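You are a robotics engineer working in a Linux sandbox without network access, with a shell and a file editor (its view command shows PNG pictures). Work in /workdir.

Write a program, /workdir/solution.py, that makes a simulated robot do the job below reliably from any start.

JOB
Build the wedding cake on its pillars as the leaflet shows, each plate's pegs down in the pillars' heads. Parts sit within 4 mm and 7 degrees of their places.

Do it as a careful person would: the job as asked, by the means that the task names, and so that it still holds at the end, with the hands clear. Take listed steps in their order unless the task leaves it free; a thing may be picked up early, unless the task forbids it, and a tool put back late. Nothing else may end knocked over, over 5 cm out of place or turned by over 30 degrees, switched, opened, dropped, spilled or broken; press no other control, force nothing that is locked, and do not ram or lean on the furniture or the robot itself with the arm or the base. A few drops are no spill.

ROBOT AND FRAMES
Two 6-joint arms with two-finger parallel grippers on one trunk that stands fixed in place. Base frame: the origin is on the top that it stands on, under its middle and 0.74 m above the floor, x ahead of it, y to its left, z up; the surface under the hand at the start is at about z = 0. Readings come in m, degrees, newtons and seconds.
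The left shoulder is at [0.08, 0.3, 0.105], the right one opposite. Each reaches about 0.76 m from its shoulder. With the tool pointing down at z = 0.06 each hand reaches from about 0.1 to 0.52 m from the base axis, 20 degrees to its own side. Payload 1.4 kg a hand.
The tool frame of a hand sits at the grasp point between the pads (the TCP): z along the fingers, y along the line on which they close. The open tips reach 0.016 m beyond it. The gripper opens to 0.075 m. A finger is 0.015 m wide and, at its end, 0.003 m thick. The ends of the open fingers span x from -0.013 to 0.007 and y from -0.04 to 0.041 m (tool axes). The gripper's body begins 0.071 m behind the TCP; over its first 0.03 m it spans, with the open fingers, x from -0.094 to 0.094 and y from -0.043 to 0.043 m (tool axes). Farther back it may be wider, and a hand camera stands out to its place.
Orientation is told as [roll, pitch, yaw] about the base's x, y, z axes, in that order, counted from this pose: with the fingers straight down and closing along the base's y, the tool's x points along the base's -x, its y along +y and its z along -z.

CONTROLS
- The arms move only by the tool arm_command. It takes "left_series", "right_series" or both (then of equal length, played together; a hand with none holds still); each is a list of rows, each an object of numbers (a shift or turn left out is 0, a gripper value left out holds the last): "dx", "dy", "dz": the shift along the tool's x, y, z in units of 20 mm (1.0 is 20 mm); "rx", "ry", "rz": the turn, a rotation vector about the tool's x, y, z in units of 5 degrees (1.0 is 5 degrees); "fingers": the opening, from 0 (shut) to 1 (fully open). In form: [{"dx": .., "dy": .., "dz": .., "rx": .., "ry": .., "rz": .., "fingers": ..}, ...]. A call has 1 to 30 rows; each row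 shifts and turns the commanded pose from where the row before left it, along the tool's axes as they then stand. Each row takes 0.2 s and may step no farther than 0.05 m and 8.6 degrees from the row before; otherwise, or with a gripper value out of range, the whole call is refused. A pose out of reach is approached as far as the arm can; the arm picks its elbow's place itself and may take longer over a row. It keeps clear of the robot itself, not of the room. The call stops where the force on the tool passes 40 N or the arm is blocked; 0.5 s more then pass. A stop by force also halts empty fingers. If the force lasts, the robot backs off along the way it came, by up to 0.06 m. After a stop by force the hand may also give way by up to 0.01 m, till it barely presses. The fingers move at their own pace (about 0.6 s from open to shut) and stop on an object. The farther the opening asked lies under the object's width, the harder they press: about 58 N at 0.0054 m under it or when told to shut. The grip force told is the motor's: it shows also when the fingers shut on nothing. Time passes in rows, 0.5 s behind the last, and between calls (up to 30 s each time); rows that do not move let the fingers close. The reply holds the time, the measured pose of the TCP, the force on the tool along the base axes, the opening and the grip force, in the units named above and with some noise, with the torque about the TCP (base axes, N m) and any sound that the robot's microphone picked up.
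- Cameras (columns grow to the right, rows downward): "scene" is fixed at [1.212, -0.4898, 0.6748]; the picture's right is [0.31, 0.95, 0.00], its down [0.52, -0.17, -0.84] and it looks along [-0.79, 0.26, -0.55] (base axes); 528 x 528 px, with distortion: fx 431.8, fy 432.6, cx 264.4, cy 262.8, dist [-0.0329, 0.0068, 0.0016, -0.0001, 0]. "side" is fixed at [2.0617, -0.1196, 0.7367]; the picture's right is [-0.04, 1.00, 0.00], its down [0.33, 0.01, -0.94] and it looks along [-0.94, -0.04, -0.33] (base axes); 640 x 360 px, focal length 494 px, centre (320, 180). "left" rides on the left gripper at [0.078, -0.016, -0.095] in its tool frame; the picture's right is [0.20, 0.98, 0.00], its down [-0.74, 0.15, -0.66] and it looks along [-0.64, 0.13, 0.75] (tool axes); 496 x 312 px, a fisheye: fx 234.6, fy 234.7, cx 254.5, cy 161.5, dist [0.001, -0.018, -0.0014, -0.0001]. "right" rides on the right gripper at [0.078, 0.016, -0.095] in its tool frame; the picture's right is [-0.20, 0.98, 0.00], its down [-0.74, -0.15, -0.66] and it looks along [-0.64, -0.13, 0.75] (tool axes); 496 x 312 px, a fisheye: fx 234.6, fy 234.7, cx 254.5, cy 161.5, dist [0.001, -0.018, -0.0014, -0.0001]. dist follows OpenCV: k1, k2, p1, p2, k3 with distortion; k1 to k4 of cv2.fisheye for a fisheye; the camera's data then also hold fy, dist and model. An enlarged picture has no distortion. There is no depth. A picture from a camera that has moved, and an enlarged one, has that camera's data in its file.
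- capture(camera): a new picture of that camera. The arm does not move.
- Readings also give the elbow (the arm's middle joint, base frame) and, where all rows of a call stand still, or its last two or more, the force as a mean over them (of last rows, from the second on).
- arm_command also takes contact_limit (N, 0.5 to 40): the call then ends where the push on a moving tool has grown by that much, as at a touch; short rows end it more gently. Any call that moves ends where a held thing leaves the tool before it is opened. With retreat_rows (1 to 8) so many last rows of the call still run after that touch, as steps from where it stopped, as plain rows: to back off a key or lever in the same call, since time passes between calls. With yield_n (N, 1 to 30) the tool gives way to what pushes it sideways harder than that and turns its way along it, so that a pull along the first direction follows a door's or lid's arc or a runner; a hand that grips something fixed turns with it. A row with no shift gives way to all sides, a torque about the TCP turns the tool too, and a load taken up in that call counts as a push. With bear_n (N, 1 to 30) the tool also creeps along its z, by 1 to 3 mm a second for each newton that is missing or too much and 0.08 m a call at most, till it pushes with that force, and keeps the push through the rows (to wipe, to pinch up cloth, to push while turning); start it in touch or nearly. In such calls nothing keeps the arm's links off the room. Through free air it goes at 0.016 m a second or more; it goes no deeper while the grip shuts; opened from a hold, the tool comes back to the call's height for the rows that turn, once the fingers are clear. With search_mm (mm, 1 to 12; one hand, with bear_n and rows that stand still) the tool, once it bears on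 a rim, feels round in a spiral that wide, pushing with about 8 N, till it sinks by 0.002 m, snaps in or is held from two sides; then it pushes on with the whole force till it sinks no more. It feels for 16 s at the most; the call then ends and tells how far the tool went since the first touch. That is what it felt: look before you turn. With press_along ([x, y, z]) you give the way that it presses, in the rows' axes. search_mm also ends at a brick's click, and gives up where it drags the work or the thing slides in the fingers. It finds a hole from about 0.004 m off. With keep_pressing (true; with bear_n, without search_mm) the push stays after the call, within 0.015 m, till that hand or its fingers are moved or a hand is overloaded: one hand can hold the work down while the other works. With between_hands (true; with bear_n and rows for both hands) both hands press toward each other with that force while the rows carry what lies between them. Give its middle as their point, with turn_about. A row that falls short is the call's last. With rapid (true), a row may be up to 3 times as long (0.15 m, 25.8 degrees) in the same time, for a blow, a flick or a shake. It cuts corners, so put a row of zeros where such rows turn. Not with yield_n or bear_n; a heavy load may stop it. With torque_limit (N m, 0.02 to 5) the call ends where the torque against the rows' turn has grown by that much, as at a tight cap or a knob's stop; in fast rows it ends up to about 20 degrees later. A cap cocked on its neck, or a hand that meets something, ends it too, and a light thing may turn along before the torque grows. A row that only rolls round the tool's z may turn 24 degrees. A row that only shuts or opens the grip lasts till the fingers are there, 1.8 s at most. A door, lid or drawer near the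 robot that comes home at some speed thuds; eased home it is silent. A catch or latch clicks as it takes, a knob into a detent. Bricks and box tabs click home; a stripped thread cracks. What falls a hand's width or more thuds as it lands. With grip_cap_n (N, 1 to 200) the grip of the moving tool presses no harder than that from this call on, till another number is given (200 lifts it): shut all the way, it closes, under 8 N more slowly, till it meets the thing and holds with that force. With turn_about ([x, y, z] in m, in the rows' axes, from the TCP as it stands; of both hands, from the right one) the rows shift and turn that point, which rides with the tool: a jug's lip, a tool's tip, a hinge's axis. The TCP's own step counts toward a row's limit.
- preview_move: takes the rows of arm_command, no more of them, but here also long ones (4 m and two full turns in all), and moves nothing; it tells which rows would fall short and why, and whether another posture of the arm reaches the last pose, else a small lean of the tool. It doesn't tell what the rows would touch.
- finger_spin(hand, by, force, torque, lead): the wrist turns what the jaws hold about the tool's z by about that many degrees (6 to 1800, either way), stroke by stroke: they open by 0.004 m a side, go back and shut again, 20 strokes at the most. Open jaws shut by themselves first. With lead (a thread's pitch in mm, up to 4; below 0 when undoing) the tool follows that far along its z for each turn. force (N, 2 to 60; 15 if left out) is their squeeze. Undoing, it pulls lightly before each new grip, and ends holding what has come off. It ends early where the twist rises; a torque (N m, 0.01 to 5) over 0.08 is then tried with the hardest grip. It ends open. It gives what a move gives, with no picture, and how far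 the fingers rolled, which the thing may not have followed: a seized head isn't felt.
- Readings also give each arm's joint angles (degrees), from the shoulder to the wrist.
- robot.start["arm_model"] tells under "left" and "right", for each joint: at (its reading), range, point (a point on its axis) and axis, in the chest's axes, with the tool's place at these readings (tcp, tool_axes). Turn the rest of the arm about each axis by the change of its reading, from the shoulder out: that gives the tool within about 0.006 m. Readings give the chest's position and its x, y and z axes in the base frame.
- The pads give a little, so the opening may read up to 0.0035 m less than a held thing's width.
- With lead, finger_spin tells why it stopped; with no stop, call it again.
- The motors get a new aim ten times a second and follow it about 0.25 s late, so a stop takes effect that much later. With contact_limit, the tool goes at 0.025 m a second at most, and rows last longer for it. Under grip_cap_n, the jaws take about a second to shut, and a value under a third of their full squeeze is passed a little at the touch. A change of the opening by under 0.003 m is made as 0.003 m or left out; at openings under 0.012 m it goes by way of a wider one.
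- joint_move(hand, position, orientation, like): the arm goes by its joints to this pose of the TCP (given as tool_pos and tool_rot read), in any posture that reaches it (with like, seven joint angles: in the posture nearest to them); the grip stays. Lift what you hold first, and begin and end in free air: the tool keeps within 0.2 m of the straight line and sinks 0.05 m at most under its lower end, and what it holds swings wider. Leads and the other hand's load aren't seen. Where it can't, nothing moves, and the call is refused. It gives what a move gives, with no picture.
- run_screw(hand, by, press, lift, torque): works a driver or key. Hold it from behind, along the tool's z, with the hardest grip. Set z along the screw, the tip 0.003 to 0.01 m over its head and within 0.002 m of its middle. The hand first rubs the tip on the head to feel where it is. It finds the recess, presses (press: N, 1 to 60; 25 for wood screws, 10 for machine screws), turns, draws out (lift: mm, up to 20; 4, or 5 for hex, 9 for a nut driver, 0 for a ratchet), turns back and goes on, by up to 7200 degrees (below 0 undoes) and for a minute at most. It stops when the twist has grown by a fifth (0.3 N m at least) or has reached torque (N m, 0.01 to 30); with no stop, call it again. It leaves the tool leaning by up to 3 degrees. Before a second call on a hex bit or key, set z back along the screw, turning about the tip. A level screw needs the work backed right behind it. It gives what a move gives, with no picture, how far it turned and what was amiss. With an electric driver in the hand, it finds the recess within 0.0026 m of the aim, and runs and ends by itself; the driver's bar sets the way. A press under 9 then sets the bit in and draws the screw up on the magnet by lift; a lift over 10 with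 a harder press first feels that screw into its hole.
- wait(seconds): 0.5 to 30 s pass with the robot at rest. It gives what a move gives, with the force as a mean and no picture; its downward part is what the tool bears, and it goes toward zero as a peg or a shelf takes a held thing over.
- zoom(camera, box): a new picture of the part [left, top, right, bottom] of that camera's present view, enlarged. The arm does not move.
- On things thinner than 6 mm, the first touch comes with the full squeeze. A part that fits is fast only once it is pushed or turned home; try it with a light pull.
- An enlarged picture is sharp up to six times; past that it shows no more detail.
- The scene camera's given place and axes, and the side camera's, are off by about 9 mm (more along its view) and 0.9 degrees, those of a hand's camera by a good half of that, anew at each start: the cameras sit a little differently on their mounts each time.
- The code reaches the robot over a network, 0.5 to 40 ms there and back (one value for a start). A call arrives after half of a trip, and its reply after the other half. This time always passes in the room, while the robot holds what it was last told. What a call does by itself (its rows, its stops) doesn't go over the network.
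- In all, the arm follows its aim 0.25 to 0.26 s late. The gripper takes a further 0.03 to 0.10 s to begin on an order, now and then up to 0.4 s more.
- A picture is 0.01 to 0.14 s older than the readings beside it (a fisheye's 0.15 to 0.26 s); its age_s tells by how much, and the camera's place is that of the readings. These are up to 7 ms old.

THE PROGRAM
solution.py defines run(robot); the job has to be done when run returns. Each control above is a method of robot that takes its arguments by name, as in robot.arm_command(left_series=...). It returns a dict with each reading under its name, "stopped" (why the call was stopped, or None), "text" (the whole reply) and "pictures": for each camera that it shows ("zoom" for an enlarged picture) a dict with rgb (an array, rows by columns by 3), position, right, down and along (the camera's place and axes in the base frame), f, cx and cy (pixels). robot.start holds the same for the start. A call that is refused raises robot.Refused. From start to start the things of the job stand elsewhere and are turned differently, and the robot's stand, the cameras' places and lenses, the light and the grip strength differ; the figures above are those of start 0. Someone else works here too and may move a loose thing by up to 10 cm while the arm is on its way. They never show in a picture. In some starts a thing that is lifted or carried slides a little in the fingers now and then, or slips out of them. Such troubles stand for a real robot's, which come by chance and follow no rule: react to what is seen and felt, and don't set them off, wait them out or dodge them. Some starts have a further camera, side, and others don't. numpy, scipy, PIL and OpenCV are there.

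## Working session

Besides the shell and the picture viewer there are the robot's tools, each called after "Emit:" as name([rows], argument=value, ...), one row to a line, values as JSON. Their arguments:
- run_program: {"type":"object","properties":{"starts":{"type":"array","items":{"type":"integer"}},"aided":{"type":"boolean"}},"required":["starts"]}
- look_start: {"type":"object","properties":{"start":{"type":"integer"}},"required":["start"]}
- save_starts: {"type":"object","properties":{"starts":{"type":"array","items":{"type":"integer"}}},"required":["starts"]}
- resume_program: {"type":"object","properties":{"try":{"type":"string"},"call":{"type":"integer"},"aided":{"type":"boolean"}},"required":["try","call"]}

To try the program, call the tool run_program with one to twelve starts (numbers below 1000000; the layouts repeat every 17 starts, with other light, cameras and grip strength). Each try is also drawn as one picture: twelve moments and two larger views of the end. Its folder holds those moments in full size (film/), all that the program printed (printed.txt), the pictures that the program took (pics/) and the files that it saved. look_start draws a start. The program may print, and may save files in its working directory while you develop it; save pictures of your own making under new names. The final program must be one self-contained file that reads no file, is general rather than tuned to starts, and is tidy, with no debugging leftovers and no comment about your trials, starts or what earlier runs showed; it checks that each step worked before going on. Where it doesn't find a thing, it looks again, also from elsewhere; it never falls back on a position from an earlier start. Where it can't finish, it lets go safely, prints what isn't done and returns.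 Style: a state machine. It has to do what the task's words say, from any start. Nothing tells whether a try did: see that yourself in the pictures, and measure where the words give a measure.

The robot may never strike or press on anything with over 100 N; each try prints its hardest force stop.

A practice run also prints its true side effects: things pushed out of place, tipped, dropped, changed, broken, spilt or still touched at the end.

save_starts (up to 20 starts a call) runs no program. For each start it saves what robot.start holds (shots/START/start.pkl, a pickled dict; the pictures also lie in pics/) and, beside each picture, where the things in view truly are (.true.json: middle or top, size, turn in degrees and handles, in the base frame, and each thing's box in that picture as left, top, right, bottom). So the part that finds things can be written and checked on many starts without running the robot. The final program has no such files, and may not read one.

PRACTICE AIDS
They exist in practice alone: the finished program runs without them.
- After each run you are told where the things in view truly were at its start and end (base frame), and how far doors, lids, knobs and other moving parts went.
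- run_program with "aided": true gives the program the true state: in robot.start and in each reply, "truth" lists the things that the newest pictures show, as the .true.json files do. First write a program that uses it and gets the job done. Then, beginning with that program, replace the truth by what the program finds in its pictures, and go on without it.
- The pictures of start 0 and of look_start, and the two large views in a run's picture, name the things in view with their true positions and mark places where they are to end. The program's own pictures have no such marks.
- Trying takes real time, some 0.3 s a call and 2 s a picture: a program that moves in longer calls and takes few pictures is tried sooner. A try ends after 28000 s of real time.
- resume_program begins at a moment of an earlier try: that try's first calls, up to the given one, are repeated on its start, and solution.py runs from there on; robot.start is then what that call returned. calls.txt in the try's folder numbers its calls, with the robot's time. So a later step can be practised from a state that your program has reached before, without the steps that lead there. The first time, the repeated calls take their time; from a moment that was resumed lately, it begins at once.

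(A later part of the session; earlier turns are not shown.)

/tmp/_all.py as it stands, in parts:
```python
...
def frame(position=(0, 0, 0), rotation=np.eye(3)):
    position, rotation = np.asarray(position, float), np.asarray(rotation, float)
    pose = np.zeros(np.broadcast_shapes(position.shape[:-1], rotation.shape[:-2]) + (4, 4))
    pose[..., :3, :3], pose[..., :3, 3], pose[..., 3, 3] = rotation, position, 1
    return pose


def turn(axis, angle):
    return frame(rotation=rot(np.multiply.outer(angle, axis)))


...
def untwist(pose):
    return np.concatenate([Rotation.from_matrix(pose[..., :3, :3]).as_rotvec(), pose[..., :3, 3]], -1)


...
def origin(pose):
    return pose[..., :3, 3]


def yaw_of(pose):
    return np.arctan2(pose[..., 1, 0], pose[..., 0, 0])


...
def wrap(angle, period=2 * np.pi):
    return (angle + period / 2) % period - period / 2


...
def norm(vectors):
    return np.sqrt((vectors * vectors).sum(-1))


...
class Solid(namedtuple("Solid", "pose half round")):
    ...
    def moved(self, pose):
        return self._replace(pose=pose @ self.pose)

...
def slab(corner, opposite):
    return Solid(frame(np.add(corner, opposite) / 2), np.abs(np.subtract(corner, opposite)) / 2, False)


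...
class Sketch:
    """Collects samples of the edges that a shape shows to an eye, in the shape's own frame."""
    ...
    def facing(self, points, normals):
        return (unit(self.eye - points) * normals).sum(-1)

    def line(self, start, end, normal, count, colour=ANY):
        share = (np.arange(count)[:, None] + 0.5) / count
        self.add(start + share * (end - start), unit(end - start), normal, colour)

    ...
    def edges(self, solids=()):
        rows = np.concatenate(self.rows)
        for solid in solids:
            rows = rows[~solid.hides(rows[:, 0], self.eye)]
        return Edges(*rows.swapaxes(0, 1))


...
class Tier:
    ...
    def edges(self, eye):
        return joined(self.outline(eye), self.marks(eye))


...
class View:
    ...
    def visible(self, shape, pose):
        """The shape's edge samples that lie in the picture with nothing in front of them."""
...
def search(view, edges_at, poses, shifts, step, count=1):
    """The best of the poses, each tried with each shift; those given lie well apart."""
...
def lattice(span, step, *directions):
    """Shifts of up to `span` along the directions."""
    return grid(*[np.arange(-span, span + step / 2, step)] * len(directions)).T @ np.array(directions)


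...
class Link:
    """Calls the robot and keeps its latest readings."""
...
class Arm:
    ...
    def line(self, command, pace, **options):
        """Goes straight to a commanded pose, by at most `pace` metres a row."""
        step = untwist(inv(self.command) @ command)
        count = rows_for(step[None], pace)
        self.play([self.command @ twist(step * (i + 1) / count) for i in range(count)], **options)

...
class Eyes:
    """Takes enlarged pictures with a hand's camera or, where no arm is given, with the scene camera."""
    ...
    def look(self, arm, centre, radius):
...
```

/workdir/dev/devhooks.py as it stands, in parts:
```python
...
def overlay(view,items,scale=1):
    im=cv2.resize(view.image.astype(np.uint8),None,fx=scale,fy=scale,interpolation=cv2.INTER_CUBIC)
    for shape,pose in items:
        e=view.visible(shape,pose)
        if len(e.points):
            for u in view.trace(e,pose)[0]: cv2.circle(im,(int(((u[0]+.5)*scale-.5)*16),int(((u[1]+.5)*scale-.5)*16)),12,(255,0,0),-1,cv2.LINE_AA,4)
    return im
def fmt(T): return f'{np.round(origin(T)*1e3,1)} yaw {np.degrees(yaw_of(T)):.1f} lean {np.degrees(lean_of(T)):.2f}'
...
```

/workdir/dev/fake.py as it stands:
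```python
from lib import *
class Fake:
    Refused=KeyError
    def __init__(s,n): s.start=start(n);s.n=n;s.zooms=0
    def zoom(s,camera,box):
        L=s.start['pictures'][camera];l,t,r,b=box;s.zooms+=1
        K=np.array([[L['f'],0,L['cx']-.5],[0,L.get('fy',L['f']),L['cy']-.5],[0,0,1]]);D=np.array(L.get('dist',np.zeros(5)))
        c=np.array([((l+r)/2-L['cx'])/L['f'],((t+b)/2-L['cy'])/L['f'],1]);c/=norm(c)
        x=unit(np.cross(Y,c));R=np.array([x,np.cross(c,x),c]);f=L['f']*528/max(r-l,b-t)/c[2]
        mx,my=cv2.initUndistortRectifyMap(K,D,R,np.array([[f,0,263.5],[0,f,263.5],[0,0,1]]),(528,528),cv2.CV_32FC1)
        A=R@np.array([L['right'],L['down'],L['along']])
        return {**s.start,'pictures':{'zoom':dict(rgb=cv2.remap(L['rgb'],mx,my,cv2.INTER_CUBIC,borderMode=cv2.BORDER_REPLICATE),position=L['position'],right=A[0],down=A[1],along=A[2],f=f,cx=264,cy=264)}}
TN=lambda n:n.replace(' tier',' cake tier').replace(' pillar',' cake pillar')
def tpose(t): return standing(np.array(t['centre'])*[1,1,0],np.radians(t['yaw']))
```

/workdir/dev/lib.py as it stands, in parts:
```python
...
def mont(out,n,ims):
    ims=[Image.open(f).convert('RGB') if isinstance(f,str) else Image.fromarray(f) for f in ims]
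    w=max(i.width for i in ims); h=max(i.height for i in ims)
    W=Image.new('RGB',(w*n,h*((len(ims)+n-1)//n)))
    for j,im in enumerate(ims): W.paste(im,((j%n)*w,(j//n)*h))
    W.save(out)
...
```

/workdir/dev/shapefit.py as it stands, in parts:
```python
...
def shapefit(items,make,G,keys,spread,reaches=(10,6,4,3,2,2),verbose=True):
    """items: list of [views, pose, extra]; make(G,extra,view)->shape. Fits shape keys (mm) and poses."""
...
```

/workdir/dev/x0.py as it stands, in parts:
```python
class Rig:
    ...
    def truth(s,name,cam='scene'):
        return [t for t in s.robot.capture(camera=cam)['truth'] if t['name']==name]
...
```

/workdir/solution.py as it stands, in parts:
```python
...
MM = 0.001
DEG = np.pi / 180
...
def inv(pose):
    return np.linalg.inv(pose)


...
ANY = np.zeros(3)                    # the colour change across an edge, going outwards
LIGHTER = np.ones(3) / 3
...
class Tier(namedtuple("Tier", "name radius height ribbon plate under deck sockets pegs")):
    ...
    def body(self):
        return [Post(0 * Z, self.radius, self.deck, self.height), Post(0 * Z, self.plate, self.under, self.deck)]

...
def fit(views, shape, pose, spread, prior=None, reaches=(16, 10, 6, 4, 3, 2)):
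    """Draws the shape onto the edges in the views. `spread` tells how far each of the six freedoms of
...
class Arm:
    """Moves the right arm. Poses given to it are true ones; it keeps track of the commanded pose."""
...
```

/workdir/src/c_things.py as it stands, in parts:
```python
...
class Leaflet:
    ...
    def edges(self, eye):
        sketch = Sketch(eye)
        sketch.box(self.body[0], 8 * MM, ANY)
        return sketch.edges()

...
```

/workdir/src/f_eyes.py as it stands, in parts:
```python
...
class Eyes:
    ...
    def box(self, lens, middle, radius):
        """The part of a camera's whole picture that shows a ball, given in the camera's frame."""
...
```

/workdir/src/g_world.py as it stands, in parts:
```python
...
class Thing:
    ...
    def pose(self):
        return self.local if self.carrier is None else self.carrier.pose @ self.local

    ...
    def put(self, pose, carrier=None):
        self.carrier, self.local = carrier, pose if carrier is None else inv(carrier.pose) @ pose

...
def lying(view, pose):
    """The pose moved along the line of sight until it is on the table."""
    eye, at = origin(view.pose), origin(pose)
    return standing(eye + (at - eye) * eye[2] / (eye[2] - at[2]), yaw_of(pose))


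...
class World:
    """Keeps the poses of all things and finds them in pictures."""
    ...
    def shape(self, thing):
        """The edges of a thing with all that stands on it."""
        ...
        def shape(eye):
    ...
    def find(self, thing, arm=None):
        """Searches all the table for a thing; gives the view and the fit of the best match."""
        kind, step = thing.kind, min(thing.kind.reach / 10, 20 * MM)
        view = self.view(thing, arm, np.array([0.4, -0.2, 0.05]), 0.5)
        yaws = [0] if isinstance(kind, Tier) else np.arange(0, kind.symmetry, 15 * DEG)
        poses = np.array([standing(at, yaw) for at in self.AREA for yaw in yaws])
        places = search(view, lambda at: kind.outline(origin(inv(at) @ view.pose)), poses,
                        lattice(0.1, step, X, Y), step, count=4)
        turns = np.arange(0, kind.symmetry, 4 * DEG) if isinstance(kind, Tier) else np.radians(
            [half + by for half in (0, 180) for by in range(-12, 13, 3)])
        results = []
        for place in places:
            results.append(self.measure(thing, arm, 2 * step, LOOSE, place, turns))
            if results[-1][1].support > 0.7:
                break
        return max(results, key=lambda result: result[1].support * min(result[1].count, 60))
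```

View /tmp/m.png

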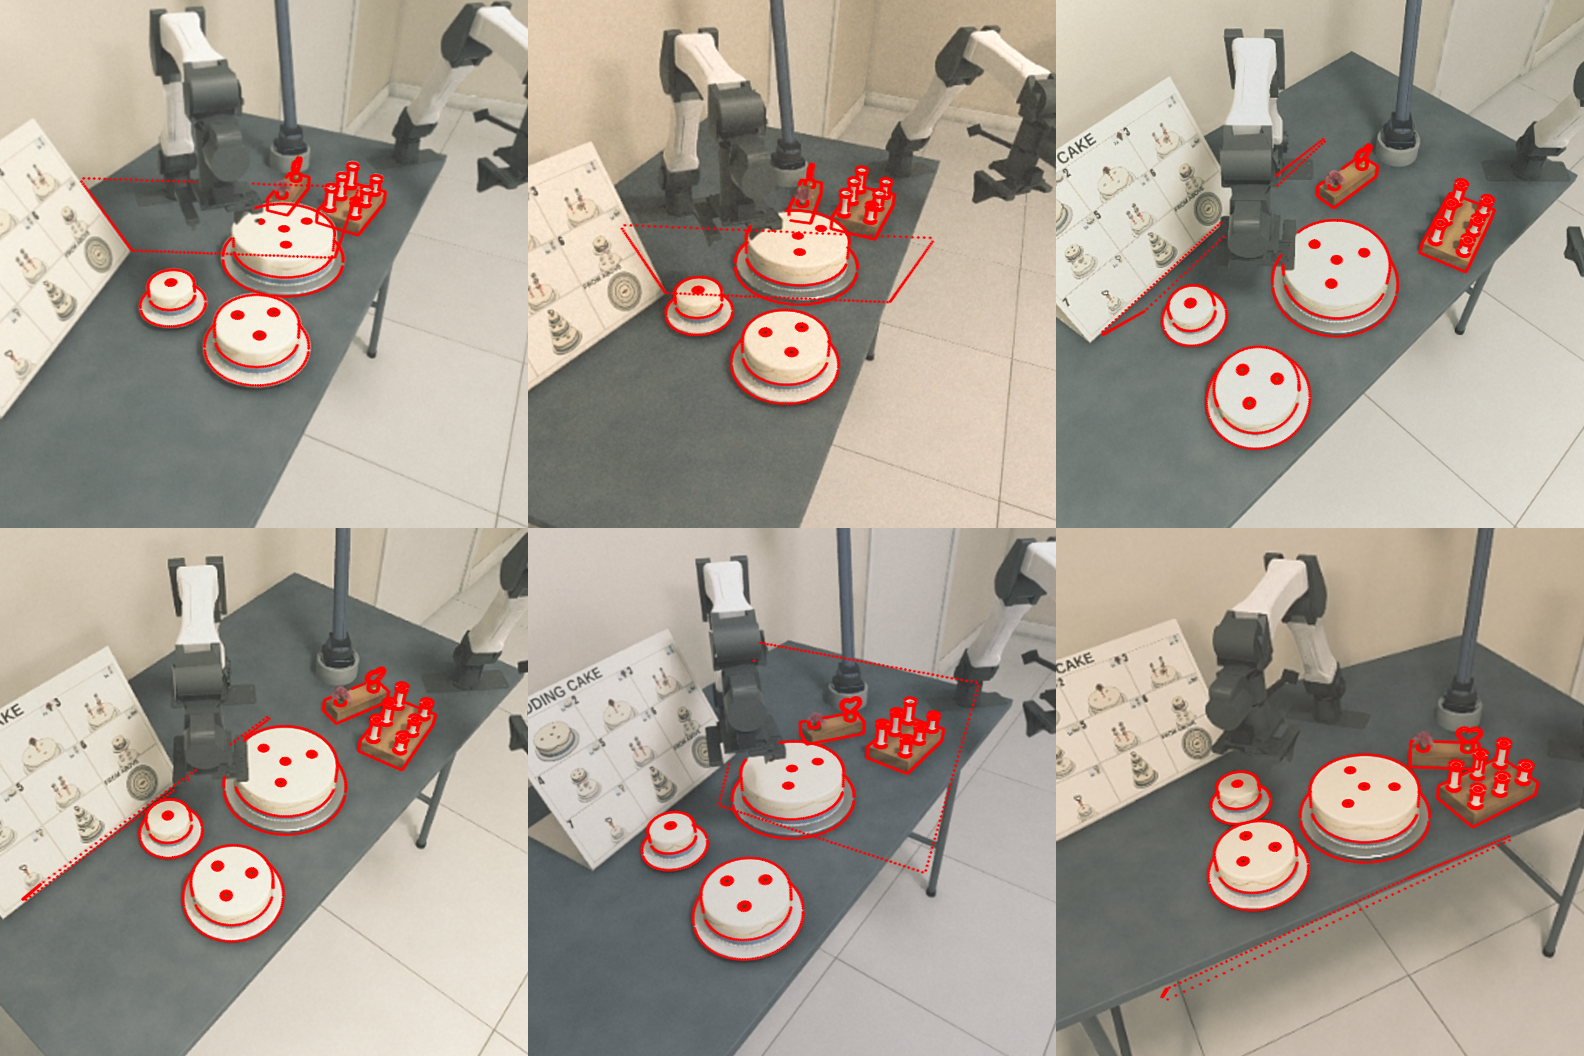

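```bash
cd /workdir; python3 - <<'EOF'
s=open('src/c_things.py').read()
s=s.replace("""        sketch.box(self.body[0], 8 * MM, ANY)
""","""        if sketch.facing(self.middle, self.body[0].pose[:3, 2]) > 0.4:
            sketch.box(self.body[0], 8 * MM, -LIGHTER)
""")
open('src/c_things.py','w').write(s)
s=open('src/g_world.py').read()
s=s.replace("np.array([0.4, -0.2, 0.05]), 0.5)","np.array([0.4, -0.2, 0.05]), 0.4 + kind.reach)")
open('src/g_world.py','w').write(s)
EOF
cd dev; cat > t13.py <<'EOF'
from fake import *
import time
ims=[]
for n in map(int,sys.argv[1:]):
    R=Fake(n);L=Link(R);arms=[Arm(L,s) for s in('right','left')];W=World(Eyes(L,arms));t=truth(n);o=[]
    th=W.things[5];t0=time.time();v,F=W.find(th);P=lying(v,F.pose);T=tpose(t[TN(th.kind.name)][0]);th.put(P)
    print(n,f'{norm(origin(P)-origin(T))*1e3:4.0f} {np.degrees(wrap(yaw_of(P)-yaw_of(T),th.kind.symmetry)):4.0f} {F.support:.2f} {F.count} {time.time()-t0:.1f}s',fmt(F.pose),flush=True)
    ims.append(overlay(v,[(W.shape(th),F.pose)]))
mont('/tmp/m.png',3,ims[:6])
EOF
python3 t13.py 0 1 2 3 5 13 4 6 7 8 9 10 11 12 14 15 16
```

```text
0   42   -5 0.61 186 1.2s [ 322.2 -626.2  -20.6] yaw 141.5 lean 7.27
1   22    0 0.65 186 1.2s [ 382.5 -650.1   11.3] yaw 122.3 lean 6.51
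2   13   -0 0.58 171 1.6s [ 313.  -561.1   10. ] yaw 143.5 lean 5.05
3   14    0 0.66 175 1.5s [ 386.7 -584.     0.7] yaw 134.4 lean 5.25
5   26   -5 0.62 166 1.3s [ 202.9 -519.7  -40. ] yaw 134.5 lean 6.12
13   39   -1 0.63 177 1.2s [ 408.8 -645.1  -14.2] yaw 150.2 lean 4.55
4   24   -7 0.58 173 1.2s [ 232.4 -516.7  -35.8] yaw 113.9 lean 4.04
6   15    1 0.66 186 1.3s [ 367.5 -613.6   14.5] yaw 131.7 lean 6.30
7    6   -0 0.62 185 1.5s [ 254.8 -543.5    9.4] yaw 132.9 lean 5.07
8   16    1 0.63 186 1.6s [ 334.8 -649.    20.8] yaw 140.4 lean 4.36
9   26    1 0.67 186 1.4s [ 360.3 -648.1   16.1] yaw 121.7 lean 5.45
10   11    0 0.66 186 1.5s [ 395.7 -635.2   -4.9] yaw 133.1 lean 5.20
11   11    1 0.63 186 1.6s [ 302.9 -575.8    7.2] yaw 149.5 lean 5.67
12   38    1 0.62 186 1.5s [ 315.  -617.3   -0.1] yaw 136.9 lean 5.04
14    3    1 0.65 170 1.3s [ 305.  -610.5    6.9] yaw 132.2 lean 4.99
15   17   -0 0.67 186 1.2s [ 313.9 -584.2    1.5] yaw 135.9 lean 5.41
16   41    4 0.65 186 1.2s [ 400.6 -600.6   10.8] yaw 145.0 lean 6.36
```

View /tmp/m.png

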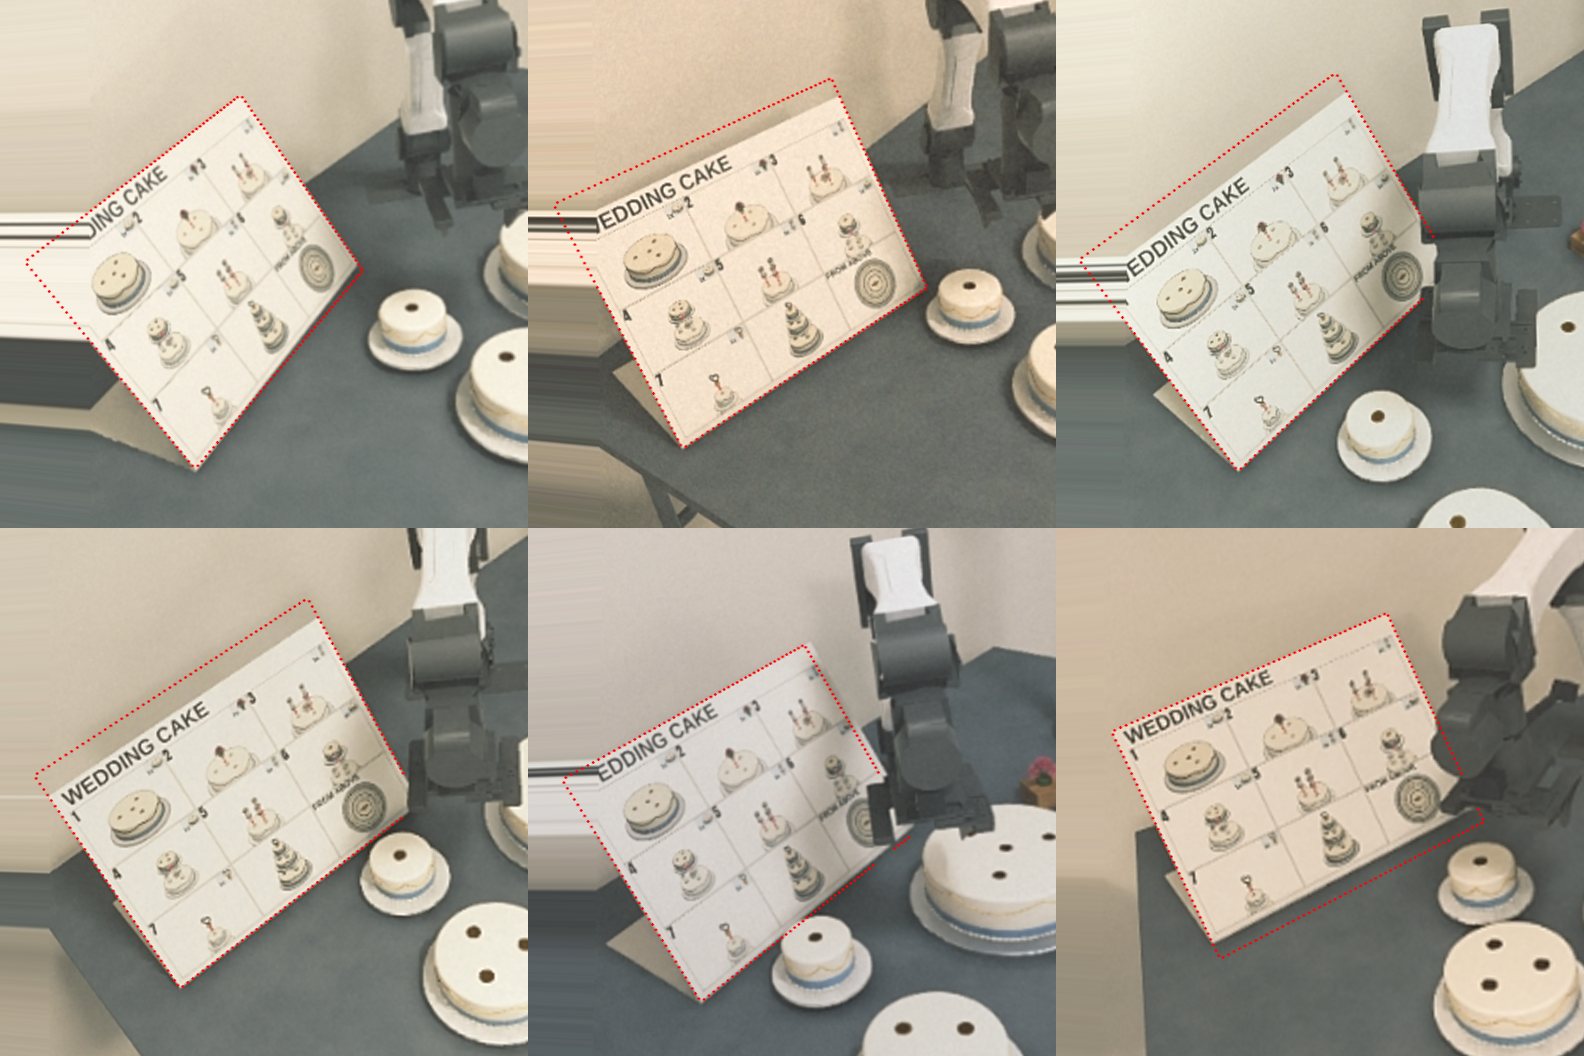

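```bash
cd /workdir/dev; cat > t14.py <<'EOF'
from fake import *
from shapefit import shapefit
def make(G,ex,v):
    def shape(eye):
        s=Sketch(eye);b=slab([-.21,0,-.003],[.21,G['L']*MM,0]).moved(frame([0,-.0965,.003])@turn(X,60*DEG))
        A=b.pose[:3,:3];c=origin(b.pose)+A[:,2]*.0015
        for u,w in ((0,1),(1,0)):
            for sg in(-1,1): s.line(c+sg*A[:,w]*b.half[w]-A[:,u]*b.half[u],c+sg*A[:,w]*b.half[w]+A[:,u]*b.half[u],sg*A[:,w],40,-LIGHTER)
        return s.edges()
    return shape
its=[];Ts=[]
for n in (3,13,7,8,10,11,12,14,9,2):
    R=Fake(n);L=Link(R);arms=[Arm(L,s) for s in('right','left')];W=World(Eyes(L,arms));T=tpose(truth(n)['leaflet'][0])
    v=W.eyes.look(None,origin(T)+.13*Z,.33);sh=make(dict(L=300),0,0)
    P=search(v,lambda at:v.visible(sh,at),T[None],lattice(.05,.005,X,Y),.005)[0]
    its.append([[v],fit([v],sh,P,LOOSE).pose,{}]);Ts.append(T)
G=shapefit(its,make,dict(L=300),['L'],[.1]*3+[.05]*3)
for it,T in zip(its,Ts):
    d=untwist(inv(T)@it[1]);print(np.degrees(d[:3]).round(1),(d[3:]*1e3).round(),fit(it[0],make(G,0,0),it[1],LOOSE).support)
EOF
python3 t14.py
```

```text
10 0.11 {'L': 301.29}
6 0.12 {'L': 301.21}
4 0.11 {'L': 301.15}
3 0.1 {'L': 301.13}
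2 0.1 {'L': 301.1}
2 0.1 {'L': 301.1}
sd [0.12]
[ 0.1 -0.1  0.1] [ 14.   4. -13.] 0.9933333333333333
[-0.3  1.4  1.1] [-26.  -7.   2.] 0.8888888888888888
[-0.2 -0.  -0.5] [-1. -0. -5.] 0.8860759493670886
[-0.3 -0.1  0.6] [-17.  -2.   1.] 0.8875
[-0.6  0.9  0. ] [ -9.   0. -17.] 0.91875
[0.3 0.2 1. ] [ 1.  8. -9.] 0.875
[-0.3 -0.6 -0. ] [ -1. -17.   8.] 0.9375
[-0.1  0.7  0.7] [-4. -4. -7.] 0.9863013698630136
[-0.5  1.   0.7] [-29. -12.   4.] 0.975
[-0.4  0.8 -0.7] [-17.  -8.  -4.] 0.8767123287671232
```

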